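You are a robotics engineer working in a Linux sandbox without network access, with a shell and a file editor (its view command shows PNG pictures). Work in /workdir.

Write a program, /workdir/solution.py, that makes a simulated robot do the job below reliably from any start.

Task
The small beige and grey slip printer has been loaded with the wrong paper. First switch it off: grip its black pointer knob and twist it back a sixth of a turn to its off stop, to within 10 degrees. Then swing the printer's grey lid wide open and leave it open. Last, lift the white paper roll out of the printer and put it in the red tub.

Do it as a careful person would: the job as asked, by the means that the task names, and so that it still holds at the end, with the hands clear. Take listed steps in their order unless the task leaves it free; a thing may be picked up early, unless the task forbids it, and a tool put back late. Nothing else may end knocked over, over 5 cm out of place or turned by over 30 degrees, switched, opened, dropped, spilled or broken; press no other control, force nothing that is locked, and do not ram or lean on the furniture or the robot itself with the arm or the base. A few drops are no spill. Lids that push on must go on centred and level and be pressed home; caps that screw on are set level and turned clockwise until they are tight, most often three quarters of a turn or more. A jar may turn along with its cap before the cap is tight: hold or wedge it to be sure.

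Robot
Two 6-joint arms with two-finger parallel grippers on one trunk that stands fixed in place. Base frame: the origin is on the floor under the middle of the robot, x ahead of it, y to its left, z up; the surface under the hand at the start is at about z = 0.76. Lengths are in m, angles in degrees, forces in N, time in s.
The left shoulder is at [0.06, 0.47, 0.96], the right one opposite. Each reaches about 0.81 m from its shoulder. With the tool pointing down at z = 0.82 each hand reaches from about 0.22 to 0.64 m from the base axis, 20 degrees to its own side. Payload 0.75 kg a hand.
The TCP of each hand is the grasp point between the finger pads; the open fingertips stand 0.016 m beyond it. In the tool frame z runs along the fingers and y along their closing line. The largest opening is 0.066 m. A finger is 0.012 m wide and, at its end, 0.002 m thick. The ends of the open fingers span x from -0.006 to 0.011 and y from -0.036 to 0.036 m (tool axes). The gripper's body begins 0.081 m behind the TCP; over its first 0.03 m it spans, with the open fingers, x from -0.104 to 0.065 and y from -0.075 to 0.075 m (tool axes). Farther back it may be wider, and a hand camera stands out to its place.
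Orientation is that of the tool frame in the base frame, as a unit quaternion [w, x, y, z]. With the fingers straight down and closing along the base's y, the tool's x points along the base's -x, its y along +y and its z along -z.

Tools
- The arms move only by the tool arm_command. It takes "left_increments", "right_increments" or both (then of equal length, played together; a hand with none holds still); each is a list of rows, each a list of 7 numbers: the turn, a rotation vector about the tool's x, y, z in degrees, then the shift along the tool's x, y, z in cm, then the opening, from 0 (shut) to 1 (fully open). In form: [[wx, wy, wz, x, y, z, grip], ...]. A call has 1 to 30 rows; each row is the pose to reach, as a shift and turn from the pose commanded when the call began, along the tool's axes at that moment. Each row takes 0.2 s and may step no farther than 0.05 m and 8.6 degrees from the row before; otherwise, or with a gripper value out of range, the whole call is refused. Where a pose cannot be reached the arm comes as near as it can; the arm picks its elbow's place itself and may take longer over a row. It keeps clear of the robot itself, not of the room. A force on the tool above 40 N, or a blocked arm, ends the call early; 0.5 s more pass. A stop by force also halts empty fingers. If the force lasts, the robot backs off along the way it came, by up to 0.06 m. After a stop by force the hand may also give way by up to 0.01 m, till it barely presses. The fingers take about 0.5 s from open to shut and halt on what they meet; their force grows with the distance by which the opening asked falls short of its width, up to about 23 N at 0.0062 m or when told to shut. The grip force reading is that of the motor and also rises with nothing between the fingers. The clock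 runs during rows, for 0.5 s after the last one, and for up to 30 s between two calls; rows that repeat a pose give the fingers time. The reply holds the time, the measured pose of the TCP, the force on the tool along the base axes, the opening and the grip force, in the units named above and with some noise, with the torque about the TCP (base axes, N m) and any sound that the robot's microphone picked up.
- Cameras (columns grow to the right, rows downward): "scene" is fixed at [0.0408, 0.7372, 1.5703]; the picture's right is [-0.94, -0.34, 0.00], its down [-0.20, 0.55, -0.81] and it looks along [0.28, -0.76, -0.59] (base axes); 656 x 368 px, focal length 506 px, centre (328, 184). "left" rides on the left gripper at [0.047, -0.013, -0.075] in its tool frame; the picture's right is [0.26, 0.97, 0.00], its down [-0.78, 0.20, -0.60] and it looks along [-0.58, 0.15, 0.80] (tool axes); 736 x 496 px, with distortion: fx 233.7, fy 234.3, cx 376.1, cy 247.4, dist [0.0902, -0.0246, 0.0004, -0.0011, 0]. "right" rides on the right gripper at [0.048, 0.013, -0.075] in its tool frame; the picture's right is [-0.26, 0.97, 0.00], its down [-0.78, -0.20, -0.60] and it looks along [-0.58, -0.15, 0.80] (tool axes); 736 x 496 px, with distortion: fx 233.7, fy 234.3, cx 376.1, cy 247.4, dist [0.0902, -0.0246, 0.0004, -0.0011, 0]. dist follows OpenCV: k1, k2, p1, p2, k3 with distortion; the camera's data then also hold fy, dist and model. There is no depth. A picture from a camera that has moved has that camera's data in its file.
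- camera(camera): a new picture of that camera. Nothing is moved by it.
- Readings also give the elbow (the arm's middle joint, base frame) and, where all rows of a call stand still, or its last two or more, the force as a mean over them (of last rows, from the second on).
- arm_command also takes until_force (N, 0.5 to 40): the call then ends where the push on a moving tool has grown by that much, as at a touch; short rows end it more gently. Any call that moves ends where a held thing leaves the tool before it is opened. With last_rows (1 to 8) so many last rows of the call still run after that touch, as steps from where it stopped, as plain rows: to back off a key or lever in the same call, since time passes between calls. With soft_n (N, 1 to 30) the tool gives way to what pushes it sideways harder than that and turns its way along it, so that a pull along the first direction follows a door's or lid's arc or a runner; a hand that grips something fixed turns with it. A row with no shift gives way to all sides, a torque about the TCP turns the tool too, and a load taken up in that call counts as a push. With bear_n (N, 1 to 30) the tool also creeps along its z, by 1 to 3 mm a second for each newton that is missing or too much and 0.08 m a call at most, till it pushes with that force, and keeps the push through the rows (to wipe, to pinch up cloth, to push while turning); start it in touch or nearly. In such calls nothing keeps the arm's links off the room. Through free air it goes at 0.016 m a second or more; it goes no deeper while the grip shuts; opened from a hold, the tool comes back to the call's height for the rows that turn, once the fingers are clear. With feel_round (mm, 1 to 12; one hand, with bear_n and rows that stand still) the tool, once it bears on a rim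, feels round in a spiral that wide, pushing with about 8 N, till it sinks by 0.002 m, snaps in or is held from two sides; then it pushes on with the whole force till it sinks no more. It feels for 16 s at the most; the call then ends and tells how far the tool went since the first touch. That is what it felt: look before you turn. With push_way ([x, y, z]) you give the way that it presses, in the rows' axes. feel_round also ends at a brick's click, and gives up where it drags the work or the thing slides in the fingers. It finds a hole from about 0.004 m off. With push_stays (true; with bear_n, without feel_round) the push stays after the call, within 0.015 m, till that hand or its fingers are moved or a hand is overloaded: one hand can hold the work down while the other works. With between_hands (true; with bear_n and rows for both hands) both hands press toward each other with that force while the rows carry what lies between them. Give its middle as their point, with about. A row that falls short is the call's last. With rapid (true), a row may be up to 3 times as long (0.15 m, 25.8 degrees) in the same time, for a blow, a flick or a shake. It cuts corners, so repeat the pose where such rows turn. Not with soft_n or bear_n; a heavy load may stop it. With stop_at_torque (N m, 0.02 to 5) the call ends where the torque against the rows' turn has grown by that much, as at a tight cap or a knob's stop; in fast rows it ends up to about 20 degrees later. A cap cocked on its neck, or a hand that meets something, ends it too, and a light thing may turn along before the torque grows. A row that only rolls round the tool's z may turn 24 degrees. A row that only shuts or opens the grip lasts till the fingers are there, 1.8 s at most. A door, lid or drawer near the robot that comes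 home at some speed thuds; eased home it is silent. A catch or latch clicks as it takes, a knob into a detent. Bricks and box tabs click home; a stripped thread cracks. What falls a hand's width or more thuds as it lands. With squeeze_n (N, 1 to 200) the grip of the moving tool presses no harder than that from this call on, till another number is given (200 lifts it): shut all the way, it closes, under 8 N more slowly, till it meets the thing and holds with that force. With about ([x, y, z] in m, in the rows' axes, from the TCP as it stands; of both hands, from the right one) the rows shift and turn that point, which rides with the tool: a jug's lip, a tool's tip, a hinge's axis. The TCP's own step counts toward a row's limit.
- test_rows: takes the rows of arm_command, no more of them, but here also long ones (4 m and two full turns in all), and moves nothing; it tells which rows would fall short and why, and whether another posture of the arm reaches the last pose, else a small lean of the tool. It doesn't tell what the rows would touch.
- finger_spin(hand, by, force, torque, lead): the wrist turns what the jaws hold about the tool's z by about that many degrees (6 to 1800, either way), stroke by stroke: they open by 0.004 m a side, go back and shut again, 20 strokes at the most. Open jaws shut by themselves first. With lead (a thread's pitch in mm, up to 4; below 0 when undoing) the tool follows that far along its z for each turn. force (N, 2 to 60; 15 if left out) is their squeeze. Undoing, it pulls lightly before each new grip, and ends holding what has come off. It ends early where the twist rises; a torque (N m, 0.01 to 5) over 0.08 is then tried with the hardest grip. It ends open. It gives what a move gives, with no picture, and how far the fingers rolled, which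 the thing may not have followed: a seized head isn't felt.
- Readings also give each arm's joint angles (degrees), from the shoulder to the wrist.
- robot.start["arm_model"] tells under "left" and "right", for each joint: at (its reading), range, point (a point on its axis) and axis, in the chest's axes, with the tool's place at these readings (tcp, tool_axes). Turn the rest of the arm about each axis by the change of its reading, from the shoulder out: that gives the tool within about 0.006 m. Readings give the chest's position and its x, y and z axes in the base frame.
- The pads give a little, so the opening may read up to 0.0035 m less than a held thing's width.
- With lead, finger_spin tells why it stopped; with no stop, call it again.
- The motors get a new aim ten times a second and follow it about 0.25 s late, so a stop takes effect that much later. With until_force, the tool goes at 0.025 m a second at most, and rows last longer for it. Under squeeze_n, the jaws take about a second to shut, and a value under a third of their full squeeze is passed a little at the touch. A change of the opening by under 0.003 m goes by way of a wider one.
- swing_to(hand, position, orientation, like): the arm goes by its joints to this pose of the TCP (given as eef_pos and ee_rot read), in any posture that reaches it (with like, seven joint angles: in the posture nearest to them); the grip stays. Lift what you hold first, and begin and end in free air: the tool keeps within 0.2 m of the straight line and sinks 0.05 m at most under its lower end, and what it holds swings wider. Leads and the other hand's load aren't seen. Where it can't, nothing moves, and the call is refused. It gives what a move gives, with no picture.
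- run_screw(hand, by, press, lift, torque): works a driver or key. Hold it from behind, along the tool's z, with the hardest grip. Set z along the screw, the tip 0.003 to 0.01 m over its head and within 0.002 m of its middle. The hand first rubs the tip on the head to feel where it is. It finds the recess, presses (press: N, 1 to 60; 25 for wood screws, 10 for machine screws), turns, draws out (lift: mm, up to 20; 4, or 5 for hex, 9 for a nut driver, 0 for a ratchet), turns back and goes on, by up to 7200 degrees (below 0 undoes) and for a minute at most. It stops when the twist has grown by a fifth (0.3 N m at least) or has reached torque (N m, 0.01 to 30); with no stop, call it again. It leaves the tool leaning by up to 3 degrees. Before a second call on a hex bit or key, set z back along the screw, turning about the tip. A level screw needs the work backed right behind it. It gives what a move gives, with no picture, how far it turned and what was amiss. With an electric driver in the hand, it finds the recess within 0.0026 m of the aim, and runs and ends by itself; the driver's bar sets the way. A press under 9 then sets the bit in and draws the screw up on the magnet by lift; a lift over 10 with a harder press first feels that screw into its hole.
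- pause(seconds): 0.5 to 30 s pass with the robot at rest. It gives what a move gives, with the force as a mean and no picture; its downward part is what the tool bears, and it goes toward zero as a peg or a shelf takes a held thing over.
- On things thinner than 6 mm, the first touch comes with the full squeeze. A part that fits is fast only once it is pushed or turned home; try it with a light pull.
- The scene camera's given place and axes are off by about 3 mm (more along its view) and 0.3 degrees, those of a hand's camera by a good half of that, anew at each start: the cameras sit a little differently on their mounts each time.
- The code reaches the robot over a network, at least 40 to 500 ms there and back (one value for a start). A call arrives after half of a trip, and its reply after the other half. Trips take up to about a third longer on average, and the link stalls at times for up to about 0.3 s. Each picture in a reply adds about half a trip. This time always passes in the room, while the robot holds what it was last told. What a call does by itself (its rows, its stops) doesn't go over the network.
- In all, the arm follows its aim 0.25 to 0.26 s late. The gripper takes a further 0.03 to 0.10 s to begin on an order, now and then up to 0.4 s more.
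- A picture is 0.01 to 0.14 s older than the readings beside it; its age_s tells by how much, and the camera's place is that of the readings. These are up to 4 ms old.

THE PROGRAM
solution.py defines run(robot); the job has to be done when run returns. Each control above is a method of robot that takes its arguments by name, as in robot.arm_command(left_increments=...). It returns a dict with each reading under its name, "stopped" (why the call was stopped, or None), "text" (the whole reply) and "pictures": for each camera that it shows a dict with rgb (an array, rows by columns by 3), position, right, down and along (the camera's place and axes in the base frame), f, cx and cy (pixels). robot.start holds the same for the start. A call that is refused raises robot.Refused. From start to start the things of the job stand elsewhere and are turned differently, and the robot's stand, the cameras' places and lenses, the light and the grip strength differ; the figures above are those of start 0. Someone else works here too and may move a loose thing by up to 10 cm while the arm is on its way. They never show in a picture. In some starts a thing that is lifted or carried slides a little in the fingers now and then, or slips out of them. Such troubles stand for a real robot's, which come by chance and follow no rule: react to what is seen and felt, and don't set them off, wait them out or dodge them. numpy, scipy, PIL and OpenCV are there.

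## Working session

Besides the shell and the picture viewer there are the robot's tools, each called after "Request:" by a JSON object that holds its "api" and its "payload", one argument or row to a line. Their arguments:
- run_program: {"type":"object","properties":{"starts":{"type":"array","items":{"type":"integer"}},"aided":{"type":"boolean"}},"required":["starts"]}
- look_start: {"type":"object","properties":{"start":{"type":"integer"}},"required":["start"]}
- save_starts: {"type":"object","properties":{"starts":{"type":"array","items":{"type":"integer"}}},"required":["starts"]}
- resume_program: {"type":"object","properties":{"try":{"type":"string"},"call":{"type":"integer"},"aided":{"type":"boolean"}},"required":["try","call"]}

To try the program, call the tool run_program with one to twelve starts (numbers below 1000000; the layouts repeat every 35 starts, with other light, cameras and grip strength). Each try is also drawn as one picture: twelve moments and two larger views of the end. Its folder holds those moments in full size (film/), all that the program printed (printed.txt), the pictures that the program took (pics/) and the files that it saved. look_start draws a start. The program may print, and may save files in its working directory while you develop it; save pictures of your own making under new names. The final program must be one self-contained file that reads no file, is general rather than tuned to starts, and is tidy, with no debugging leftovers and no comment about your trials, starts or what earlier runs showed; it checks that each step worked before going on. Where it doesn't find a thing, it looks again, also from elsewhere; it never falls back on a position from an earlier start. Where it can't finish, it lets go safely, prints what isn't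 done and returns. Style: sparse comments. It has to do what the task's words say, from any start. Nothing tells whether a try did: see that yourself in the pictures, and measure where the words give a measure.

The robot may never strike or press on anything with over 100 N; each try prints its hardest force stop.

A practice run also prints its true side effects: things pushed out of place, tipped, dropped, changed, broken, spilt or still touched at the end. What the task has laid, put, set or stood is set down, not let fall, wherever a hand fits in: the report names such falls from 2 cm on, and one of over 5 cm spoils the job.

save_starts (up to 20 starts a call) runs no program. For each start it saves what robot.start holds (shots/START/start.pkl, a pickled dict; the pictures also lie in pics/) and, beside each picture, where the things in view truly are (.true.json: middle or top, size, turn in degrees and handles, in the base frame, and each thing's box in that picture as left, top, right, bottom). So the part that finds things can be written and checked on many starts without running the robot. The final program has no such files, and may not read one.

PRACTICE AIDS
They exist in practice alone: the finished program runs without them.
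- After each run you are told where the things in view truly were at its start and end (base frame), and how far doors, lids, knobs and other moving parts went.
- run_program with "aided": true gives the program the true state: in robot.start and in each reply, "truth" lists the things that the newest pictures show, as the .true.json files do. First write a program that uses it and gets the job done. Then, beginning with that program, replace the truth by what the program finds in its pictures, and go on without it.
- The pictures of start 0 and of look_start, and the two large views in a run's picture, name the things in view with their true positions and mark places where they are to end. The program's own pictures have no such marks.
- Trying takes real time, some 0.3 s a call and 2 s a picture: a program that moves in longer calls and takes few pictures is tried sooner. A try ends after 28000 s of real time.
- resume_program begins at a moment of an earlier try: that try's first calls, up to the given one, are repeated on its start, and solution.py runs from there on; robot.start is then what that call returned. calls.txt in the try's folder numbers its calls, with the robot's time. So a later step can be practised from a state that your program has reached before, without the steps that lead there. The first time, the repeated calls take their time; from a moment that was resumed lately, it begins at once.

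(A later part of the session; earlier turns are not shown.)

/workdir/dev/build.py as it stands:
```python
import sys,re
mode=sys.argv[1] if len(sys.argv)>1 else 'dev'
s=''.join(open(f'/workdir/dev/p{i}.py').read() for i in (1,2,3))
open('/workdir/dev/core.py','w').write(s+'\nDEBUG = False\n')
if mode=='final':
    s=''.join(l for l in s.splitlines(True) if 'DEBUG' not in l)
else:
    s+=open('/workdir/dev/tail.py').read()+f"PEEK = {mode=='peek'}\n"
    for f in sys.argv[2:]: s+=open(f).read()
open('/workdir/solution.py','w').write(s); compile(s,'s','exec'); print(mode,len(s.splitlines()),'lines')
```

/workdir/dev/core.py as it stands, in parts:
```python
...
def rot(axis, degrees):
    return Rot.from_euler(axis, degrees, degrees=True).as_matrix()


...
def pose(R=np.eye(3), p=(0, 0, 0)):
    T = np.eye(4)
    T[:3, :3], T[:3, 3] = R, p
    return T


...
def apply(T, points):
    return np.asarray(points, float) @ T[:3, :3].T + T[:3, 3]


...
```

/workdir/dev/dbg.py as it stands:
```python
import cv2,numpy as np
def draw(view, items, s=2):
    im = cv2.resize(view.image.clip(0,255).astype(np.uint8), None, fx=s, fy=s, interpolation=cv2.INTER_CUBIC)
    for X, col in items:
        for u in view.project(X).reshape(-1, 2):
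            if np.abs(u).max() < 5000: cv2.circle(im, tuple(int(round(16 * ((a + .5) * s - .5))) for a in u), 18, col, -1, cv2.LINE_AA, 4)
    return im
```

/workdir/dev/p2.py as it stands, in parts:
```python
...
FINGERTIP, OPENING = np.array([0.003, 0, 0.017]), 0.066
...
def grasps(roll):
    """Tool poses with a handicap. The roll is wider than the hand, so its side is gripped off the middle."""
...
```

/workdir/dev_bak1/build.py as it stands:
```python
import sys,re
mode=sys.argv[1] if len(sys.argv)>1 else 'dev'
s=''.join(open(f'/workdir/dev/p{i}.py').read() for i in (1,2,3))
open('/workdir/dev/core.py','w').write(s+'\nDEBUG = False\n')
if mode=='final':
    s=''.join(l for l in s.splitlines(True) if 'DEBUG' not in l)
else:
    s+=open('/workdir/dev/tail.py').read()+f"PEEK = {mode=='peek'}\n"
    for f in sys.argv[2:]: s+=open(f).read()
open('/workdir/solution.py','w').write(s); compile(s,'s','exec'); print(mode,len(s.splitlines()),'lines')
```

```bash
cd /workdir; cat dev/t8.py; echo ------; cat dev/t10.py; echo ------; cat dev/off.py; echo -----; cat dev/inj_slip.py; echo ----; cat dev/x_model.py | cut -c1-200
```

```text
import sys; sys.path.insert(0,'dev')
from off import *
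from lay import things
import io,contextlib
from multiprocessing import Pool
core.DEBUG=True
def cap(f,*a):
    b=io.StringIO()
    with contextlib.redirect_stdout(b): r=f(*a)
    return r,b.getvalue().split()
def shot(i):
    s=pickle.load(open(f'shots/{i}/start.pkl','rb')); T=things(i)
    P=np.array(T['printer lid'][0]['pivot'])-HINGE; tb=T.get('rejects tub',[dict(centre=[np.nan]*3)])[0]
    v=View(s['pictures']['scene']); A,o=cap(find_printer,v); B,o2=cap(find_tub,v)
    if A is None or B is None: print('MISS',i,o,o2); return [np.nan]*7
    return [i,1000*norm((A[:3,3]-P)[:2]),abs(heading(A)),float(o[-4]),float(o[-2]),1000*norm(B[:2,3]-tb['centre'][:2]),float(o2[1])]
def first(d):
    L=load(d); l=[l for l in L if l['cam']=='right'][0]; v=raw(d,l); P=l['printer']
    A,o=cap(find_printer,v,P[:2,3],.25)
    if A is None: print('MISS',d,o); return [np.nan]*5
    T,g,seen=fit_edges(v,A,np.vstack([DECK_EDGES,LID_EDGES]),LOOSELY,(12,8,5,3,2))
    return [1000*norm((A-P)[:2,3]),abs(heading(A)-heading(P)),float(o[-4]),float(o[-2]),g.sum()/seen.sum()]
if __name__=='__main__':
    import os
    p=Pool(2)
    R=np.array(p.map(shot,sorted(int(i) for i in os.listdir('shots')))); print(len(R),np.nanmin(R,0).round(2),np.nanmax(R,0).round(2))
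    R=np.array(p.map(first,[d for d in sorted(glob.glob('/workdir/runs/0*')) if d.split('/')[-1]>'010'])); print(len(R),np.nanmin(R,0).round(2),np.nanmax(R,0).round(2))
------
from off import *
import time
def mk(P,tub):
    return lambda p: np.max([depth_in(P,PRINTER_BOXES,p),depth_in(tub,TUB_BOXES,p),BENCH-p[...,2]],0)
if __name__=='__main__':
  for d in sorted(glob.glob('/workdir/runs/01[5689]*')):
    L=load(d); near=[l for l in L if l['tag']=='near']; far=[l for l in L if l['tag']=='far']; c=near[0]['c']
    tr=far[2]['truth']; tub=pose(rot('z',tr['rejects tub']['yaw']+90),np.r_[(tr['rejects tub']['centre']+c-tr['paper roll']['centre'])[:2],.808])
    for name,ls in (('3near',near[:3]),('1near',near[1:2]),('far',far)):
        vs=[view(l) for l in ls]; t=time.time()
        s,T=find_roll(vs,np.array([c[0]+.03,c[1]-.04]),.15,mk(ls[0]['printer'],tub))
        cc,ax=T[:3,3],T[:3,1]
        print(d[-11:],name,round(s,2),(1000*(cc-c)).round(),'yaw',round(wrap(np.degrees(np.arctan2(ax[1],ax[0])),180)),'elev',round(np.degrees(np.arcsin(abs(ax[2])))),near[1]['truth']['paper roll']['yaw'],near[1]['truth']['paper roll']['tilt'],round(time.time()-t,1),[RollCues(v).likeness(cc[None],ax[None],0).round(2)[0] for v in vs])

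------
import sys,pickle,glob; sys.path.insert(0,'/workdir/dev')
import core; from core import *
from dbg import draw; from sheet import sheet
np.set_printoptions(suppress=True, linewidth=220, legacy='1.25')
def load(d):
    L=pickle.load(open(d+'/log.pkl','rb'))
    for l,f in zip([l for l in L if l['cam']=='right'],sorted(glob.glob(d+'/pics/*_right.json'))[1:]): l['json']=f
    return L
def view(l):
    v=View.__new__(View); v.__dict__.update(l['view']); v.image=cv2.GaussianBlur(l['rgb'].astype(np.float32),(0,0),.7); return v
import json
def raw(d,l):
    """view with the camera pose as read (only the mount corrected)"""
    j=json.load(open(l['json'])); v=view(l)
    axes=np.stack([j['right'],j['down'],j['along']],1); v.T=pose(Rot.from_matrix(axes).as_matrix(),j['position'])@inv(MOUNT)@l['mount']; return v
-----

ATTEMPTS = 9
_send = Arm.send
INJ = dict(left=5, rng=None)
def send(self, commands, **o):
    if INJ['rng'] is None: INJ['rng'] = np.random.default_rng(int(abs(self.robot.start['pictures']['scene']['position'][0]) * 1e6))
    way = commands[-1][:3, 3] - self.command[:3, 3]
    if self.side == 'right' and self.holds_roll() and INJ['left'] and norm(way[:2]) > 0.04:
        INJ['left'] -= 1
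        k = int(INJ['rng'].uniform(0.0, 0.75) * len(commands))
        steps = [inv(self.command) @ T for T in commands[:k + 2]]
        rows = [np.r_[np.degrees(rotvec(S[:3, :3])), 100 * S[:3, 3], float(i >= k)].tolist() for i, S in enumerate(steps)]
        self.note(self.robot.arm_command(right_increments=rows)); self.command = self.command @ steps[-1]
        self.robot.pause(seconds=2)
        _send(self, [self.command] * 2)
        r = self.robot.camera(camera='scene'); t = {t['name']: t for t in r.get('truth', [])}
        print('INJ', k, len(commands), t.get('paper roll', {}).get('centre'))
        return False
    return _send(self, commands, **o)
Arm.send = send
----

ARM_MODEL = {'left': {'at': [0.12, -19.93, 0.0, 93.59, -0.02, 106.8, 0.14], 'range': [[-175.0, 175.0], [-104.0, 70.0], [0.0, 0.0], [2.0, 178.0], [-175.0, 175.0], [-105.0, 126.0], [-175.0, 175.0]], 'po
_run0 = run
def run(robot):
    robot.start.setdefault('arm_model', ARM_MODEL)
    _run0(robot)
```

```bash
cd /workdir; python dev/build.py dev; nproc; free -g | head -2; du -sh runs
```

```text
dev 999 lines
2
               total        used        free      shared  buff/cache   available
Mem:               3           0           1           0           1           3
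3.0G	runs
```

Request:
{"api": "run_program", "payload": {
  "starts": [55,60,46,70,71,72],
  "aided": true
}}

```text
start 55: the program ran to its end; ended at 109 s after 82 calls; force stops 0; side effects: none; picture: runs/020_start55/film.png
truly, at the start (base frame, m): printer power switch middle [0.35, -0.07, 0.851], turned to 60.0 degrees (shut 0.0, open 60.0); printer lid middle [0.446, -0.1, 0.845], turned to -0.0 degrees (shut 0.0, open 100.0); paper roll middle [0.43, -0.1, 0.806], turned -90.0 degrees; rejects tub top [0.391, -0.286, 0.763], turned 81.0 degrees; print key middle [0.35, -0.13, 0.844], slid to -0.0 (shut 0.0, open 0.002); slip printer middle [0.372, -0.1, 0.803], turned -90.0 degrees; slip printer plug middle [0.543, 0.085, 0.845], turned -90.0 degrees; rejects tub middle [0.391, -0.286, 0.785], turned 81.0 degrees; barcode reader plug middle [0.543, 0.185, 0.845], turned -90.0 degrees; slip printer cord middle [0.509, 0.03, 0.772]; barcode reader cord middle [0.504, 0.266, 0.773]
truly, at the end (base frame, m): printer power switch middle [0.349, -0.072, 0.851], turned to 0.0 degrees (shut 0.0, open 60.0); printer lid middle [0.521, -0.101, 0.86], turned to 100.0 degrees (shut 0.0, open 100.0); paper roll middle [0.394, -0.295, 0.797], turned -90.0 degrees; rejects tub top [0.391, -0.286, 0.763], turned 81.0 degrees; print key middle [0.35, -0.132, 0.844], slid to -0.0 (shut 0.0, open 0.002); slip printer middle [0.372, -0.102, 0.803], turned -89.0 degrees; rejects tub middle [0.391, -0.286, 0.785], turned 81.0 degrees; slip printer plug middle [0.543, 0.085, 0.845], turned -90.0 degrees; slip printer cord middle [0.508, 0.03, 0.772]; barcode reader plug middle [0.543, 0.185, 0.845], turned -90.0 degrees; barcode reader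 cord middle [0.504, 0.266, 0.773]
truly, parts that move: printer power switch turns from 0 (shut) to 60 (open) degrees: 60 at the start, -0 to 60 on the way, 0 at the end; printer lid turns from 0 (shut) to 100 (open) degrees: -0 at the start, -0 to 100 on the way, 100 at the end; print key slides from 0 (shut) to 2 (open) mm: -0 at the start, -0 to -0 on the way, -0 at the end; dust flap turns from 0 (shut) to 150 (open) degrees: 77 at the start, 77 to 77 on the way, 77 at the end; dust flap turns from 0 (shut) to 150 (open) degrees: 81 at the start, 81 to 81 on the way, 81 at the end; dust flap turns from 0 (shut) to 150 (open) degrees: 83.3 at the start, 83.3 to 83.3 on the way, 83.3 at the end; carton lid turns from 0 (shut) to 175 (open) degrees: 84.3 at the start, 81.9 to 84.3 on the way, 84.3 at the end; tuck tongue turns from -20 (shut) to 90 (open) degrees: 78.8 at the start, 78.8 to 78.8 on the way, 78.8 at the end
Done.

start 60: the program ran to its end; ended at 116 s after 76 calls; force stops 0; side effects: none; picture: runs/020_start60/film.png
truly, at the start (base frame, m): printer power switch middle [0.35, -0.02, 0.851], turned to 60.0 degrees (shut 0.0, open 60.0); printer lid middle [0.446, -0.05, 0.845], turned to -0.0 degrees (shut 0.0, open 100.0); paper roll middle [0.43, -0.05, 0.806], turned -90.0 degrees; rejects tub top [0.273, -0.255, 0.763], turned 92.0 degrees; print key middle [0.35, -0.08, 0.844], slid to -0.0 (shut 0.0, open 0.002); slip printer middle [0.373, -0.05, 0.803], turned -90.0 degrees; slip printer plug middle [0.543, 0.135, 0.845], turned -90.0 degrees; rejects tub middle [0.273, -0.255, 0.785], turned 92.0 degrees; slip printer cord middle [0.509, 0.08, 0.772]; barcode reader plug middle [0.543, 0.235, 0.845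], turned -90.0 degrees; battery carton middle [0.377, -0.572, 0.954], turned -90.0 degrees; battery carton middle [0.39, -0.575, 0.934], turned -88.0 degrees
truly, at the end (base frame, m): printer power switch middle [0.35, -0.02, 0.851], turned to 0.0 degrees (shut 0.0, open 60.0); printer lid middle [0.522, -0.051, 0.86], turned to 100.0 degrees (shut 0.0, open 100.0); paper roll middle [0.281, -0.255, 0.797], turned -90.0 degrees; rejects tub top [0.273, -0.255, 0.763], turned 93.0 degrees; print key middle [0.35, -0.08, 0.844], slid to -0.0 (shut 0.0, open 0.002); slip printer middle [0.373, -0.05, 0.803], turned -90.0 degrees; slip printer plug middle [0.543, 0.135, 0.845], turned -90.0 degrees; slip printer cord middle [0.509, 0.08, 0.772]; rejects tub middle [0.273, -0.255, 0.785], turned 93.0 degrees; barcode reader plug middle [0.543, 0.235, 0.845], turned -90.0 degrees; barcode reader cord middle [0.504, 0.316, 0.773]
truly, parts that move: printer power switch turns from 0 (shut) to 60 (open) degrees: 60 at the start, -0 to 60 on the way, 0 at the end; printer lid turns from 0 (shut) to 100 (open) degrees: -0 at the start, -0 to 100 on the way, 100 at the end; print key slides from 0 (shut) to 2 (open) mm: -0 at the start, -0 to -0 on the way, -0 at the end; dust flap turns from 0 (shut) to 150 (open) degrees: 77 at the start, 77 to 77 on the way, 77 at the end; dust flap turns from 0 (shut) to 150 (open) degrees: 81 at the start, 81 to 81 on the way, 81 at the end; tuck tongue turns from -20 (shut) to 90 (open) degrees: 75.4 at the start, 75.4 to 75.4 on the way, 75.4 at the end; dust flap turns from 0 (shut) to 150 (open) degrees: 89.7 at the start, 89.7 to 89.7 on the way, 89.7 at the end; dust flap turns from 0 (shut) to 150 (open) degrees: 81.4 at the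 start, 81.4 to 81.4 on the way, 81.4 at the end
Done.

start 46: the program ran to its end; ended at 112 s after 77 calls; force stops 0; side effects: none; picture: runs/020_start46/film.png
truly, at the start (base frame, m): printer power switch middle [0.35, -0.07, 0.851], turned to 60.0 degrees (shut 0.0, open 60.0); printer lid middle [0.446, -0.1, 0.845], turned to -0.0 degrees (shut 0.0, open 100.0); paper roll middle [0.43, -0.1, 0.806], turned -90.0 degrees; rejects tub top [0.302, -0.3, 0.763], turned -97.0 degrees; print key middle [0.35, -0.13, 0.844], slid to -0.0 (shut 0.0, open 0.002); battery carton middle [0.377, -0.622, 0.954], turned -90.0 degrees; battery carton middle [0.39, -0.625, 0.934], turned -88.0 degrees; slip printer middle [0.372, -0.1, 0.803], turned -90.0 degrees; carton lid middle [0.486, -0.622, 0.946], turned to 81.9 degrees (shut 0.0, open 175.0); tuck tongue middle [0.5, -0.621, 0.95], turned to 75.4 degrees (shut -20.0, open 90.0); slip printer plug middle [0.543, 0.085, 0.845], turned -90.0 degrees; battery carton middle [0.385, -0.641, 0.913], turned -90.0 degrees; battery carton middle [0.388, -0.629, 0.893], turned -97.0 degrees; rejects tub middle [0.302, -0.3, 0.785], turned -97.0 degrees; battery carton middle [0.392, -0.626, 0.872], turned -101.0 degrees; barcode reader plug middle [0.543, 0.185, 0.845], turned -90.0 degrees
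truly, at the end (base frame, m): printer power switch middle [0.349, -0.071, 0.851], turned to 0.0 degrees (shut 0.0, open 60.0); printer lid middle [0.521, -0.099, 0.86], turned to 100.0 degrees (shut 0.0, open 100.0); paper roll middle [0.298, -0.306, 0.797], turned -90.0 degrees; rejects tub top [0.302, -0.3, 0.763], turned -97.0 degrees; print key middle [0.35, -0.131, 0.844], slid to -0.0 (shut 0.0, open 0.002); slip printer middle [0.372, -0.101, 0.803], turned -89.0 degrees; slip printer plug middle [0.543, 0.085, 0.845], turned -90.0 degrees; slip printer cord middle [0.508, 0.03, 0.772]; rejects tub middle [0.302, -0.3, 0.785], turned -97.0 degrees; barcode reader plug middle [0.543, 0.185, 0.845], turned -90.0 degrees; barcode reader cord middle [0.504, 0.266, 0.773]
truly, parts that move: printer power switch turns from 0 (shut) to 60 (open) degrees: 60 at the start, -0 to 60 on the way, 0 at the end; printer lid turns from 0 (shut) to 100 (open) degrees: -0 at the start, -0 to 100 on the way, 100 at the end; print key slides from 0 (shut) to 2 (open) mm: -0 at the start, -0 to -0 on the way, -0 at the end; carton lid turns from 0 (shut) to 175 (open) degrees: 81.9 at the start, 81.9 to 81.9 on the way, 81.9 at the end; tuck tongue turns from -20 (shut) to 90 (open) degrees: 75.4 at the start, 75.4 to 75.4 on the way, 75.4 at the end; dust flap turns from 0 (shut) to 150 (open) degrees: 77 at the start, 77 to 77 on the way, 77 at the end; dust flap turns from 0 (shut) to 150 (open) degrees: 81 at the start, 81 to 81 on the way, 81 at the end; dust flap turns from 0 (shut) to 150 (open) degrees: 89.3 at the start, 89.3 to 89.3 on the way, 89.3 at the end
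Done.

start 70: the program ran to its end; ended at 141 s after 94 calls; force stops 0; side effects: none; picture: runs/020_start70/film.png
truly, at the start (base frame, m): printer power switch middle [0.35, -0.12, 0.851], turned to 60.0 degrees (shut 0.0, open 60.0); printer lid middle [0.446, -0.15, 0.845], turned to -0.0 degrees (shut 0.0, open 100.0); paper roll middle [0.43, -0.15, 0.806], turned -90.0 degrees; rejects tub top [0.291, -0.382, 0.763], turned 43.0 degrees; print key middle [0.35, -0.18, 0.844], slid to -0.0 (shut 0.0, open 0.002); rejects tub middle [0.291, -0.382, 0.785], turned 43.0 degrees; slip printer middle [0.373, -0.15, 0.803], turned -90.0 degrees; battery carton middle [0.377, -0.672, 0.954], turned -90.0 degrees; box of warranty cards middle [0.66, -0.1, 1.32], turned -84.0 degrees; battery carton middle [0.39, -0.675, 0.934], turned -88.0 degrees
truly, at the end (base frame, m): printer power switch middle [0.35, -0.12, 0.851], turned to 0.0 degrees (shut 0.0, open 60.0); printer lid middle [0.521, -0.149, 0.86], turned to 100.0 degrees (shut 0.0, open 100.0); paper roll middle [0.294, -0.382, 0.797], turned -87.0 degrees; rejects tub top [0.291, -0.382, 0.763], turned 43.0 degrees; print key middle [0.35, -0.18, 0.844], slid to -0.0 (shut 0.0, open 0.002); slip printer middle [0.372, -0.15, 0.803], turned -90.0 degrees; slip printer plug middle [0.543, 0.035, 0.845], turned -90.0 degrees; slip printer cord middle [0.509, -0.019, 0.772]; rejects tub middle [0.291, -0.382, 0.785], turned 43.0 degrees; barcode reader plug middle [0.543, 0.135, 0.845], turned -90.0 degrees; barcode reader cord middle [0.504, 0.216, 0.773]; box of warranty cards middle [0.66, -0.1, 1.32], turned -84.0 degrees
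truly, parts that move: printer power switch turns from 0 (shut) to 60 (open) degrees: 60 at the start, -0 to 60 on the way, 0 at the end; printer lid turns from 0 (shut) to 100 (open) degrees: -0 at the start, -0 to 100 on the way, 100 at the end; print key slides from 0 (shut) to 2 (open) mm: -0 at the start, -0 to -0 on the way, -0 at the end; dust flap turns from 0 (shut) to 150 (open) degrees: 77 at the start, 77 to 77 on the way, 77 at the end; dust flap turns from 0 (shut) to 150 (open) degrees: 81 at the start, 81 to 81 on the way, 81 at the end; carton lid turns from 0 (shut) to 175 (open) degrees: 81.9 at the start, 81.9 to 81.9 on the way, 81.9 at the end
Trouble: what the fingers held slipped out; Done.

start 71: the program ran to its end; ended at 102 s after 70 calls; force stops 0; side effects: none; picture: runs/020_start71/film.png
truly, at the start (base frame, m): printer power switch middle [0.35, -0.07, 0.851], turned to 60.0 degrees (shut 0.0, open 60.0); printer lid middle [0.446, -0.1, 0.845], turned to -0.0 degrees (shut 0.0, open 100.0); paper roll middle [0.43, -0.1, 0.806], turned -90.0 degrees; rejects tub top [0.312, -0.356, 0.763], turned 165.0 degrees; print key middle [0.35, -0.13, 0.844], slid to -0.0 (shut 0.0, open 0.002); slip printer middle [0.373, -0.1, 0.803], turned -90.0 degrees; slip printer plug middle [0.543, 0.085, 0.845], turned -90.0 degrees; rejects tub middle [0.312, -0.356, 0.785], turned 165.0 degrees; slip printer cord middle [0.509, 0.03, 0.772]; barcode reader plug middle [0.543, 0.185, 0.845], turned -90.0 degrees; dust flap middle [0.485, -0.568, 0.955], turned to 89.3 degrees (shut 0.0, open 150.0); battery carton middle [0.377, -0.622, 0.954], turned -90.0 degrees; dust flap middle [0.496, -0.57, 0.935], turned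 to 77.0 degrees (shut 0.0, open 150.0); battery carton middle [0.39, -0.625, 0.934], turned -88.0 degrees; carton lid middle [0.486, -0.621, 0.946], turned to 81.9 degrees (shut 0.0, open 175.0); battery carton middle [0.385, -0.641, 0.913], turned -90.0 degrees
truly, at the end (base frame, m): printer power switch middle [0.349, -0.071, 0.851], turned to 0.0 degrees (shut 0.0, open 60.0); printer lid middle [0.521, -0.1, 0.86], turned to 100.0 degrees (shut 0.0, open 100.0); paper roll middle [0.316, -0.356, 0.797], turned -90.0 degrees; rejects tub top [0.312, -0.356, 0.763], turned 165.0 degrees; print key middle [0.35, -0.131, 0.844], slid to -0.0 (shut 0.0, open 0.002); slip printer middle [0.372, -0.101, 0.803], turned -90.0 degrees; slip printer plug middle [0.543, 0.085, 0.845], turned -90.0 degrees; slip printer cord middle [0.508, 0.031, 0.772]; rejects tub middle [0.312, -0.356, 0.785], turned 165.0 degrees; barcode reader plug middle [0.543, 0.185, 0.845], turned -90.0 degrees; box of warranty cards middle [0.66, -0.05, 1.32], turned -84.0 degrees; barcode reader cord middle [0.504, 0.266, 0.773]
truly, parts that move: printer power switch turns from 0 (shut) to 60 (open) degrees: 60 at the start, -0 to 60 on the way, 0 at the end; printer lid turns from 0 (shut) to 100 (open) degrees: -0 at the start, -0 to 100 on the way, 100 at the end; print key slides from 0 (shut) to 2 (open) mm: -0 at the start, -0 to -0 on the way, -0 at the end; dust flap turns from 0 (shut) to 150 (open) degrees: 89.3 at the start, 89.3 to 89.3 on the way, 89.3 at the end; dust flap turns from 0 (shut) to 150 (open) degrees: 77 at the start, 77 to 77 on the way, 77 at the end; carton lid turns from 0 (shut) to 175 (open) degrees: 81.9 at the start, 81.9 to 81.9 on the way, 81.9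 at the end; tuck tongue turns from -20 (shut) to 90 (open) degrees: 75.4 at the start, 75.4 to 75.4 on the way, 75.4 at the end; dust flap turns from 0 (shut) to 150 (open) degrees: 83.3 at the start, 83.3 to 83.3 on the way, 83.3 at the end
Done.

start 72: the program ran to its end; ended at 123 s after 72 calls; force stops 0; side effects: none; picture: runs/020_start72/film.png
truly, at the start (base frame, m): printer power switch middle [0.35, -0.02, 0.851], turned to 60.0 degrees (shut 0.0, open 60.0); printer lid middle [0.446, -0.05, 0.845], turned to -0.0 degrees (shut 0.0, open 100.0); paper roll middle [0.43, -0.05, 0.806], turned -90.0 degrees; rejects tub top [0.409, -0.312, 0.763], turned -82.0 degrees; print key middle [0.35, -0.08, 0.844], slid to -0.0 (shut 0.0, open 0.002); slip printer middle [0.373, -0.05, 0.803], turned -90.0 degrees; rejects tub middle [0.409, -0.312, 0.785], turned -82.0 degrees; slip printer plug middle [0.543, 0.135, 0.845], turned -90.0 degrees; slip printer cord middle [0.509, 0.08, 0.772]; barcode reader plug middle [0.543, 0.235, 0.845], turned -90.0 degrees; dust flap middle [0.485, -0.518, 0.955], turned to 89.3 degrees (shut 0.0, open 150.0); dust flap middle [0.496, -0.52, 0.935], turned to 77.0 degrees (shut 0.0, open 150.0); battery carton middle [0.377, -0.572, 0.954], turned -90.0 degrees; battery carton middle [0.39, -0.575, 0.934], turned -88.0 degrees; box of warranty cards middle [0.66, 0.0, 1.32], turned -84.0 degrees; dust flap middle [0.502, -0.54, 0.894], turned to 83.3 degrees (shut 0.0, open 150.0)
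truly, at the end (base frame, m): printer power switch middle [0.35, -0.02, 0.851], turned to 0.0 degrees (shut 0.0, open 60.0); printer lid middle [0.521, -0.05, 0.86], turned to 100.0 degrees (shut 0.0, open 100.0); paper roll middle [0.416, -0.312, 0.797], turned -88.0 degrees; rejects tub top [0.409, -0.312, 0.763], turned -82.0 degrees; print key middle [0.35, -0.08, 0.844], slid to -0.0 (shut 0.0, open 0.002); slip printer middle [0.372, -0.05, 0.803], turned -90.0 degrees; slip printer plug middle [0.543, 0.135, 0.845], turned -90.0 degrees; slip printer cord middle [0.509, 0.08, 0.772]; rejects tub middle [0.409, -0.312, 0.785], turned -82.0 degrees; barcode reader plug middle [0.543, 0.235, 0.845], turned -90.0 degrees; box of warranty cards middle [0.66, 0.0, 1.32], turned -84.0 degrees; barcode reader cord middle [0.504, 0.316, 0.773]
truly, parts that move: printer power switch turns from 0 (shut) to 60 (open) degrees: 60 at the start, -0 to 60 on the way, 0 at the end; printer lid turns from 0 (shut) to 100 (open) degrees: -0 at the start, -0 to 100 on the way, 100 at the end; print key slides from 0 (shut) to 2 (open) mm: -0 at the start, -0 to -0 on the way, -0 at the end; dust flap turns from 0 (shut) to 150 (open) degrees: 89.3 at the start, 89.3 to 89.3 on the way, 89.3 at the end; dust flap turns from 0 (shut) to 150 (open) degrees: 77 at the start, 77 to 77 on the way, 77 at the end; dust flap turns from 0 (shut) to 150 (open) degrees: 83.3 at the start, 83.3 to 83.3 on the way, 83.3 at the end; carton lid turns from 0 (shut) to 175 (open) degrees: 81.9 at the start, 81.9 to 81.9 on the way, 81.9 at the end; tuck tongue turns from -20 (shut) to 90 (open) degrees: 75.4 at the start, 75.4 to 75.4 on the way, 75.4 at the end
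Done.
```

```bash
cd /workdir; grep -n "roll grip" runs/020_start70/trace.txt; awk '/PEEK roll grip/{f=1} f' runs/020_start70/trace.txt | cut -c1-210 | head -90
```

```text
75:PEEK roll grip gap 0.0578 call 52
104:PEEK roll grip gap 0.0576 call 74
PEEK roll grip gap 0.0578 call 52
 stop 53 ['stopped in row 9 (right hand): the held thing left the tool; the commanded pose is now the measured one'] [2.2, 2.3, 4.7] 0.0
    mv 53 t 77.7 rows 8 at [ 0.436 -0.148  0.924] err [ 0.5 -0.5 -0.4  1.5  0.9 -7.9] F [2.2, 2.3, 4.7] elb 92.9 gap 0.0 23.8
Trouble: what the fingers held slipped out
    mv 55 t 81.1 rows 6 at [ 0.434 -0.149  0.977] err [ -1.4   1.4   0.2  -1.9  -1.5 -15.4] F [1.9, 2.2, -6.7] elb 85.9 gap 0.0202 0.0
    mv 56 t 82.3 rows 2 at [ 0.434 -0.149  0.99 ] err [-0.1  0.2 -0.1 -1.3 -1.  -2. ] F [0.5, 1.7, -6.6] elb 85.6 gap 0.0202 0.1
    mv 58 t 87.1 rows 12 at [ 0.273 -0.372  0.992] err [ 0.7 -0.5  0.2 -0.4  0.2 -0.2] F [10.8, 6.7, 1.7] elb 127.4 gap 0.0662 0.1
  PIC 12 right call 59 {'itch': 0.0, ' lid': 100.0, 'roll': [0.427, -0.152, 0.806], ' tub': [0.291, -0.382, 0.785], 'nter': [0.372, -0.15, 0.803]}
   outline 1.0 [ 0.302 -0.382  0.808] -48 [3. 3. 0.]
TUB [ 0.302 -0.382]
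   climb 0.23 [ 0.193 -0.31   0.815] [0.02 0.94 0.33]
IN 0.23 [-0.126 -0.032  0.007]
    mv 60 t 92.5 rows 11 at [ 0.384 -0.15   0.927] err [ 0.1  0.5 -0.1 -1.1 -0.5 -2.8] F [-11.0, -11.5, -2.9] elb 94.3 gap 0.0662 0.1
  PIC 13 right call 61 {'itch': 0.0, ' lid': 100.0, 'roll': [0.427, -0.152, 0.806], 'nter': [0.372, -0.15, 0.803], ' tub': [0.291, -0.382, 0.785]}
  REG 0.99 [-0.  -0.1 -0.3  1.1  0.4  0.6] tip [27.8 -0.8 66.6]
ROLL 0.96 [ 0.435  -0.1515  0.8063]
    mv 62 t 95.1 rows 7 at [ 0.433 -0.151  0.868] err [-0.   0.2  0.1 -1.1  0.5 -2.4] F [0.7, 3.0, 6.3] elb 97.4 gap 0.0662 0.0
    mv 63 t 96.2 rows 1 at [ 0.434 -0.152  0.868] err [-0.3 -0.   0.1  0.3 -0.7 -2. ] F [1.9, 2.5, -2.2] elb 97.4 gap 0.0662 0.1
  PIC 14 right call 64 {'itch': 0.0, ' lid': 100.0, 'roll': [0.427, -0.152, 0.806], 'nter': [0.372, -0.15, 0.803], ' tub': [0.291, -0.382, 0.785]}
  REG 0.99 [ 0.   0.1  0.3 -1.  -0.8 -0.4] tip [83.2 -2.5  9.9]
ROLL 0.64 [ 0.4349 -0.1511  0.8071]
    mv 65 t 97.5 rows 1 at [ 0.435 -0.152  0.865] err [ 0.4 -0.4 -0.6  0.8 -0.4  3.3] F [2.0, 3.3, 5.7] elb 98.0 gap 0.0662 0.1
    mv 66 t 98.6 rows 1 at [ 0.433 -0.151  0.856] err [-0.3  0.4  0.6 -0.6 -0.1 -3.5] F [-3.2, -3.0, 3.0] elb 98.1 gap 0.0662 0.2
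    mv 67 t 99.7 rows 1 at [ 0.433 -0.151  0.855] err [ 0.1  0.3 -0.  -0.6  0.3 -0.7] F [5.8, 6.1, 2.0] elb 98.2 gap 0.0662 0.1
    mv 68 t 100.7 rows 1 at [ 0.435 -0.151  0.854] err [ 0.3 -0.3 -0.1  0.8  0.1  1.3] F [4.5, 4.4, 4.1] elb 98.5 gap 0.0662 0.1
    mv 69 t 101.8 rows 1 at [ 0.434 -0.151  0.852] err [ 0.1 -0.2 -0.3 -0.3 -0.2  1.4] F [-1.1, -2.9, 2.9] elb 98.6 gap 0.0662 0.0
    mv 70 t 102.9 rows 1 at [ 0.433 -0.151  0.845] err [-0.3  0.3  0.2 -1.   0.1 -2.4] F [-7.4, -6.9, 1.6] elb 98.6 gap 0.0662 0.1
    mv 71 t 104.0 rows 1 at [ 0.434 -0.151  0.845] err [-0.3 -0.   0.2  0.1  0.3  0.9] F [-1.4, -0.5, 5.4] elb 98.6 gap 0.0662 0.1
    mv 72 t 105.1 rows 1 at [ 0.434 -0.151  0.843] err [ 0.4 -0.2 -0.2  0.3  0.2  1.4] F [1.5, 3.8, 5.7] elb 99.0 gap 0.0662 0.0
PEEK roll grip gap 0.0576 call 74
    mv 75 t 109.9 rows 8 at [ 0.435 -0.153  0.924] err [-0.6  0.6 -0.1  0.4 -1.5 -7.9] F [0.2, -0.8, -10.9] elb 93.2 gap 0.0576 30.4
PEEK lift end gap 0.0576 call 75
    mv 76 t 113.0 rows 11 at [ 0.293 -0.382  0.929] err [ 0.6 -0.3 -0.  -0.5 -0.  -2.1] F [11.6, 5.9, -3.6] elb 133.7 gap 0.0576 29.7
  PIC 15 right call 77 {'itch': 0.0, ' lid': 100.0, 'roll': [0.271, -0.383, 0.897], ' tub': [0.291, -0.382, 0.785], 'nter': [0.372, -0.15, 0.803]}
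SHOWS 0.88 0.12
    mv 78 t 116.3 rows 11 at [ 0.307 -0.381  0.848] err [ 0.   0.3  0.  -0.7  1.  -1.5] F [1.9, 0.6, 6.1] elb 145.1 gap 0.0576 30.0
    mv 79 t 117.4 rows 1 at [ 0.308 -0.382  0.847] err [-0.1  0.   0.   0.  -0.1 -0.1] F [2.8, 1.8, 4.8] elb 145.4 gap 0.0576 30.6
    mv 80 t 118.5 rows 1 at [ 0.307 -0.382  0.845] err [ 0.1 -0.1  0.2 -0.1 -0.1  1.2] F [1.9, 0.5, 5.8] elb 145.7 gap 0.0576 30.0
    mv 81 t 119.5 rows 1 at [ 0.307 -0.382  0.84 ] err [ 0.   0.   0.  -0.8 -0.1 -0.6] F [2.1, -1.3, 6.9] elb 146.1 gap 0.0576 30.1
    mv 82 t 120.6 rows 1 at [ 0.307 -0.382  0.837] err [ 0.  -0.1  0.  -0.5  0.2 -0.2] F [1.6, 1.9, 6.4] elb 146.2 gap 0.0576 29.9
    mv 83 t 121.7 rows 1 at [ 0.307 -0.382  0.835] err [ 0.   0.   0.  -0.4 -0.  -0.1] F [2.5, 2.4, 6.2] elb 146.4 gap 0.0576 30.7
    mv 84 t 122.8 rows 1 at [ 0.307 -0.383  0.832] err [-0.1  0.2 -0.3 -1.  -0.3  0.4] F [-2.8, -1.5, 12.8] elb 146.4 gap 0.0576 30.0
    mv 85 t 123.9 rows 1 at [ 0.31  -0.383  0.831] err [-0.1 -0.6  0.1  2.1 -0.3  2.6] F [-3.2, -1.0, 17.6] elb 146.4 gap 0.0576 30.0
PEEK in tub gap 0.0576 call 85
    mv 87 t 128.9 rows 9 at [ 0.309 -0.383  0.929] err [ 0.1 -0.  -0.2 -0.4 -0.8 -3.6] F [-0.2, 1.6, -10.7] elb 137.3 gap 0.0659 0.0
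    mv 88 t 130.5 rows 3 at [ 0.273 -0.372  0.991] err [ 0.3 -0.4 -0.  -2.3  0.1 -1.1] F [1.5, 1.1, -9.1] elb 127.5 gap 0.0659 0.1
  PIC 16 right call 89 {'itch': 0.0, ' lid': 100.0, 'roll': [0.294, -0.382, 0.797], ' tub': [0.291, -0.382, 0.785], 'nter': [0.372, -0.15, 0.803]}
   outline 0.76 [ 0.302 -0.382  0.808] -48 [3. 3. 0.]
TUB [ 0.302 -0.382]
   climb 0.73 [ 0.307 -0.384  0.798] [ 0.02 -1.    0.03]
IN 0.73 [ 0.004  0.003 -0.01 ]
    mv 90 t 136.0 rows 11 at [ 0.373 -0.152  0.926] err [-0.1  0.3 -0.  -2.1 -2.4 -3.3] F [-8.4, -10.9, 0.5] elb 96.7 gap 0.0659 0.0
  PIC 17 right call 91 {'itch': 0.0, ' lid': 100.0, 'roll': [0.294, -0.382, 0.797], 'nter': [0.372, -0.15, 0.803], ' tub': [0.291, -0.382, 0.785]}
  REG 0.95 [ 0.1 -0.2 -0.2  0.9  0.5  0.4] tip [17.1 -2.7 66.2]
   bay 190.0 [242. 242.]
   lid [0.35 0.31 0.4  0.42 0.42 0.45 0.51 0.47 0.49 0.55 0.68 0.75 0.8  0.83 0.87 0.81 0.63] 0.8723604538861442
LID 96.0
    mv 93 t 139.5 rows 6 at [ 0.372 -0.15   0.988] err [-0.1  0.  -0.1 -0.3  1.5 -4.3] F [0.5, -1.0, -9.3] elb 88.7 gap 0.0659 0.1
Done.
```

View /workdir/runs/020_start70/film.png

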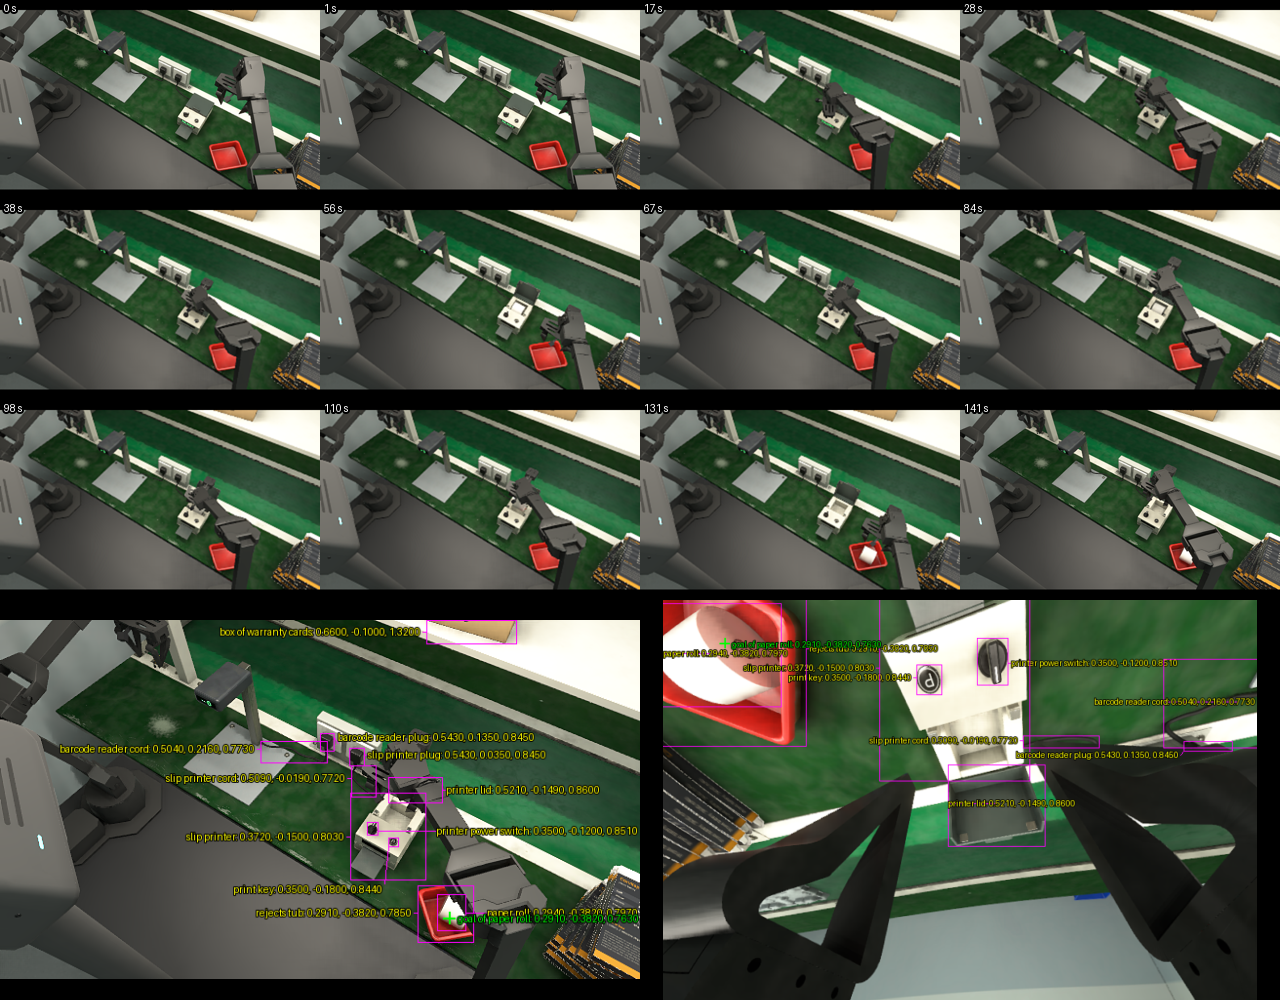

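```bash
cd /workdir; cat > dev/t11.py <<'EOF'
from off import *
for name,roll in (('lying',pose(np.eye(3),[0,0,0])),('standing',pose(rot('x',90),[0,0,0])),('tilt45',pose(rot('x',45),[0,0,0]))):
    G=[(T,h) for T,h in grasps(roll) if T[2,2]<-0.985 and (T[1,1]>0.97 or abs(T[0,1])>0.99)]
    print(name,len(G))
    for T,h in G[:12]: print('  h',h,'tip',(1000*apply(T,FINGERTIP)).round(1),'y',T[:3,1].round(2),'z',T[:3,2].round(2))
EOF
cd dev; python t11.py; cat x_probe.py
```

```text
lying 3
  h 0 tip [ 0.  0. 17.] y [0. 1. 0.] z [ 0.  0. -1.]
  h 30 tip [ 0.  0. 11.] y [-1.  0.  0.] z [ 0.  0. -1.]
  h 30 tip [ 0.  0. 11.] y [ 1. -0.  0.] z [ 0.  0. -1.]
standing 10
  h 30 tip [  0. -18.  13.] y [-1.  0.  0.] z [ 0.  0. -1.]
  h 30 tip [  0. -18.  13.] y [ 1. -0.  0.] z [ 0.  0. -1.]
  h 30 tip [17.7 -3.1 13. ] y [ 0.17  0.98 -0.  ] z [-0. -0. -1.]
  h 30 tip [18. -0. 13.] y [ 0.  1. -0.] z [-0. -0. -1.]
  h 30 tip [17.7  3.1 13. ] y [-0.17  0.98 -0.  ] z [-0. -0. -1.]
  h 30 tip [ 0. 18. 13.] y [ 1. -0.  0.] z [-0. -0. -1.]
  h 30 tip [ 0. 18. 13.] y [-1.  0. -0.] z [-0. -0. -1.]
  h 30 tip [-17.7   3.1  13. ] y [ 0.17  0.98 -0.  ] z [ 0. -0. -1.]
  h 30 tip [-18.   0.  13.] y [ 0.  1. -0.] z [ 0. -0. -1.]
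  h 30 tip [-17.7  -3.1  13. ] y [-0.17  0.98 -0.  ] z [ 0. -0. -1.]
tilt45 4
  h 30 tip [ 0.  -5.1 16.9] y [-1.  0.  0.] z [ 0.    0.09 -1.  ]
  h 30 tip [ 0.  -4.5 18.6] y [-1.  0. -0.] z [ 0.   -0.09 -1.  ]
  h 30 tip [ 0.  -5.1 16.9] y [ 1. -0. -0.] z [ 0.    0.09 -1.  ]
  h 30 tip [ 0.  -4.5 18.6] y [ 1. -0.  0.] z [ 0.   -0.09 -1.  ]

def _run(robot):
    job = Job(robot); arm = job.arm
    arm.fingers(OPENING); job.rise_to(0.2); job.scene_view()
    job.locate_printer()
    t = truths(); off = job.printer[:3, 3] - (np.array(t['printer lid']['pivot']) - HINGE)
    c = np.array(t['paper roll']['centre']) + off
    for dx, dy in ((-0.03, 0.07), (-0.03, 0), (-0.03, -0.07), (-0.08, 0), (0.02, 0)):
        arm.reach(arm.eased(hand([c[0] + dx, c[1] + dy, BENCH + 0.19]))); v = job.hand_view(); LOG[-1]['tag'] = 'near'; LOG[-1]['c'] = c
    for y in (-0.02, -0.38, -0.2):
        arm.reach(arm.eased(hand([0.27, y, BENCH + 0.25]))); job.hand_view(); LOG[-1]['tag'] = 'far'; LOG[-1]['c'] = c
    if c[2] > 0.8: return
    def where(tag):
        job.hand_view(); LOG[-1]['tag'] = tag; r = truths().get('paper roll')
        print('INJ', tag, arm.gap, STATE['reading']['right_finger_force'], r and ((1000 * (np.array(r['centre']) + off - apply(arm.at, FINGERTIP))).round(), r.get('tilt')))
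    if c[2] < 0.791:
        goal = arm.eased(hand(c + [0.019, 0, 0.012]))
    else:
        goal = arm.eased(hand(c + [0, 0, 0.011], wrap(t['paper roll']['yaw'], 180)))
    arm.reach(above(goal, 0.1)); arm.reach(above(goal, 0.035), within=0.0015); where('pre')
    arm.lower(goal, 0.021); where('down')
    arm.fingers(0, squeeze_n=200); where('grip')
    arm.move(above(goal, 0.015)); where('lift')
    robot.pause(seconds=10); where('10s')
```

```bash
cd /workdir; python dev/build.py dev dev/x_model.py
```

```text
dev 1005 lines
```

Request:
{"api": "resume_program", "payload": {
  "try": "014_start65",
  "call": 59,
  "aided": true
}}

```text
start 65: the program ran to its end; ended at 202 s after 69 calls; force stops 0; side effects: none; picture: runs/021_start65/film.png
truly, at the start (base frame, m): printer power switch middle [0.35, -0.02, 0.851], turned to 60.0 degrees (shut 0.0, open 60.0); printer lid middle [0.446, -0.05, 0.845], turned to -0.0 degrees (shut 0.0, open 100.0); paper roll middle [0.43, -0.05, 0.806], turned -90.0 degrees; rejects tub top [0.375, -0.298, 0.763], turned 91.0 degrees; print key middle [0.35, -0.08, 0.844], slid to -0.0 (shut 0.0, open 0.002); slip printer middle [0.373, -0.05, 0.803], turned -90.0 degrees; slip printer plug middle [0.543, 0.135, 0.845], turned -90.0 degrees; rejects tub middle [0.375, -0.298, 0.785], turned 91.0 degrees; slip printer cord middle [0.509, 0.08, 0.772]; barcode reader plug middle [0.543, 0.235, 0.845], turned -90.0 degrees; dust flap middle [0.485, -0.518, 0.955], turned to 89.3 degrees (shut 0.0, open 150.0); battery carton middle [0.377, -0.572, 0.954], turned -90.0 degrees; battery carton middle [0.39, -0.575, 0.934], turned -88.0 degrees; box of warranty cards middle [0.66, 0.0, 1.32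], turned -84.0 degrees
truly, at the end (base frame, m): printer power switch middle [0.349, -0.021, 0.851], turned to 0.0 degrees (shut 0.0, open 60.0); printer lid middle [0.521, -0.05, 0.86], turned to 100.0 degrees (shut 0.0, open 100.0); paper roll middle [0.367, -0.307, 0.792], turned -120.0 degrees; rejects tub top [0.375, -0.298, 0.763], turned 91.0 degrees; print key middle [0.35, -0.081, 0.844], slid to -0.0 (shut 0.0, open 0.002); slip printer middle [0.372, -0.051, 0.803], turned -90.0 degrees; slip printer plug middle [0.543, 0.135, 0.845], turned -90.0 degrees; slip printer cord middle [0.508, 0.08, 0.772]; rejects tub middle [0.375, -0.298, 0.785], turned 91.0 degrees; barcode reader plug middle [0.543, 0.235, 0.845], turned -90.0 degrees; box of warranty cards middle [0.66, 0.0, 1.32], turned -84.0 degrees; barcode reader cord middle [0.504, 0.316, 0.773]
truly, parts that move: printer power switch turns from 0 (shut) to 60 (open) degrees: 60 at the start, 0 to 60 on the way, 0 at the end; printer lid turns from 0 (shut) to 100 (open) degrees: -0 at the start, -0 to 100 on the way, 100 at the end; print key slides from 0 (shut) to 2 (open) mm: -0 at the start, -0 to -0 on the way, -0 at the end; dust flap turns from 0 (shut) to 150 (open) degrees: 89.3 at the start, 89.3 to 89.3 on the way, 89.3 at the end; dust flap turns from 0 (shut) to 150 (open) degrees: 89.3 at the start, 89.3 to 89.3 on the way, 89.3 at the end; dust flap turns from 0 (shut) to 150 (open) degrees: 77 at the start, 77 to 77 on the way, 77 at the end; dust flap turns from 0 (shut) to 150 (open) degrees: 81 at the start, 81 to 81 on the way, 81 at the end; dust flap turns from 0 (shut) to 150 (open) degrees: 83.3 at the start, 83.3 to 83.3 on the way, 83.3 at the end
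Done.
```

Request:
{"api": "resume_program", "payload": {
  "try": "014_start63",
  "call": 58,
  "aided": true
}}

```text
start 63: the program ran to its end; ended at 146 s after 49 calls; force stops 0; side effects: paper roll was dropped, not set down; paper roll was let fall 10 cm into its place; picture: runs/022_start63/film.png
truly, at the start (base frame, m): printer power switch middle [0.35, -0.12, 0.851], turned to 60.0 degrees (shut 0.0, open 60.0); printer lid middle [0.446, -0.15, 0.845], turned to -0.0 degrees (shut 0.0, open 100.0); paper roll middle [0.43, -0.15, 0.806], turned -90.0 degrees; rejects tub top [0.414, -0.333, 0.763], turned 90.0 degrees; print key middle [0.35, -0.18, 0.844], slid to -0.0 (shut 0.0, open 0.002); slip printer plug middle [0.543, 0.035, 0.845], turned -90.0 degrees; slip printer middle [0.373, -0.15, 0.803], turned -90.0 degrees; barcode reader plug middle [0.543, 0.135, 0.845], turned -90.0 degrees; rejects tub middle [0.414, -0.333, 0.785], turned 90.0 degrees; battery carton middle [0.377, -0.672, 0.954], turned -90.0 degrees; slip printer cord middle [0.509, -0.02, 0.772]; battery carton middle [0.39, -0.675, 0.934], turned -88.0 degrees; battery carton middle [0.385, -0.691, 0.913], turned -90.0 degrees; battery carton middle [0.388, -0.679, 0.893], turned -97.0 degrees; barcode reader cord middle [0.504, 0.216, 0.773]; battery carton middle [0.392, -0.675, 0.872], turned -101.0 degrees
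truly, at the end (base frame, m): printer power switch middle [0.35, -0.12, 0.851], turned to 0.0 degrees (shut 0.0, open 60.0); printer lid middle [0.521, -0.15, 0.86], turned to 100.0 degrees (shut 0.0, open 100.0); paper roll middle [0.409, -0.328, 0.792], turned -75.0 degrees; print key middle [0.35, -0.18, 0.844], slid to -0.0 (shut 0.0, open 0.002); slip printer middle [0.373, -0.15, 0.803], turned -90.0 degrees; rejects tub middle [0.411, -0.332, 0.785], turned 90.0 degrees; slip printer cord middle [0.509, -0.02, 0.772]; barcode reader plug middle [0.543, 0.135, 0.845], turned -90.0 degrees; barcode reader cord middle [0.504, 0.216, 0.773]
truly, parts that move: printer power switch turns from 0 (shut) to 60 (open) degrees: 60 at the start, 0 to 60 on the way, 0 at the end; printer lid turns from 0 (shut) to 100 (open) degrees: -0 at the start, -0 to 100 on the way, 100 at the end; print key slides from 0 (shut) to 2 (open) mm: -0 at the start, -0 to -0 on the way, -0 at the end; dust flap turns from 0 (shut) to 150 (open) degrees: 77 at the start, 77 to 77 on the way, 77 at the end; dust flap turns from 0 (shut) to 150 (open) degrees: 81 at the start, 81 to 81 on the way, 81 at the end; dust flap turns from 0 (shut) to 150 (open) degrees: 83.3 at the start, 83.3 to 83.3 on the way, 83.3 at the end; dust flap turns from 0 (shut) to 150 (open) degrees: 79.2 at the start, 79.2 to 79.2 on the way, 79.2 at the end; dust flap turns from 0 (shut) to 150 (open) degrees: 88.7 at the start, 88.7 to 88.7 on the way, 88.7 at the end
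Trouble: what the fingers held slipped out; Done.
```

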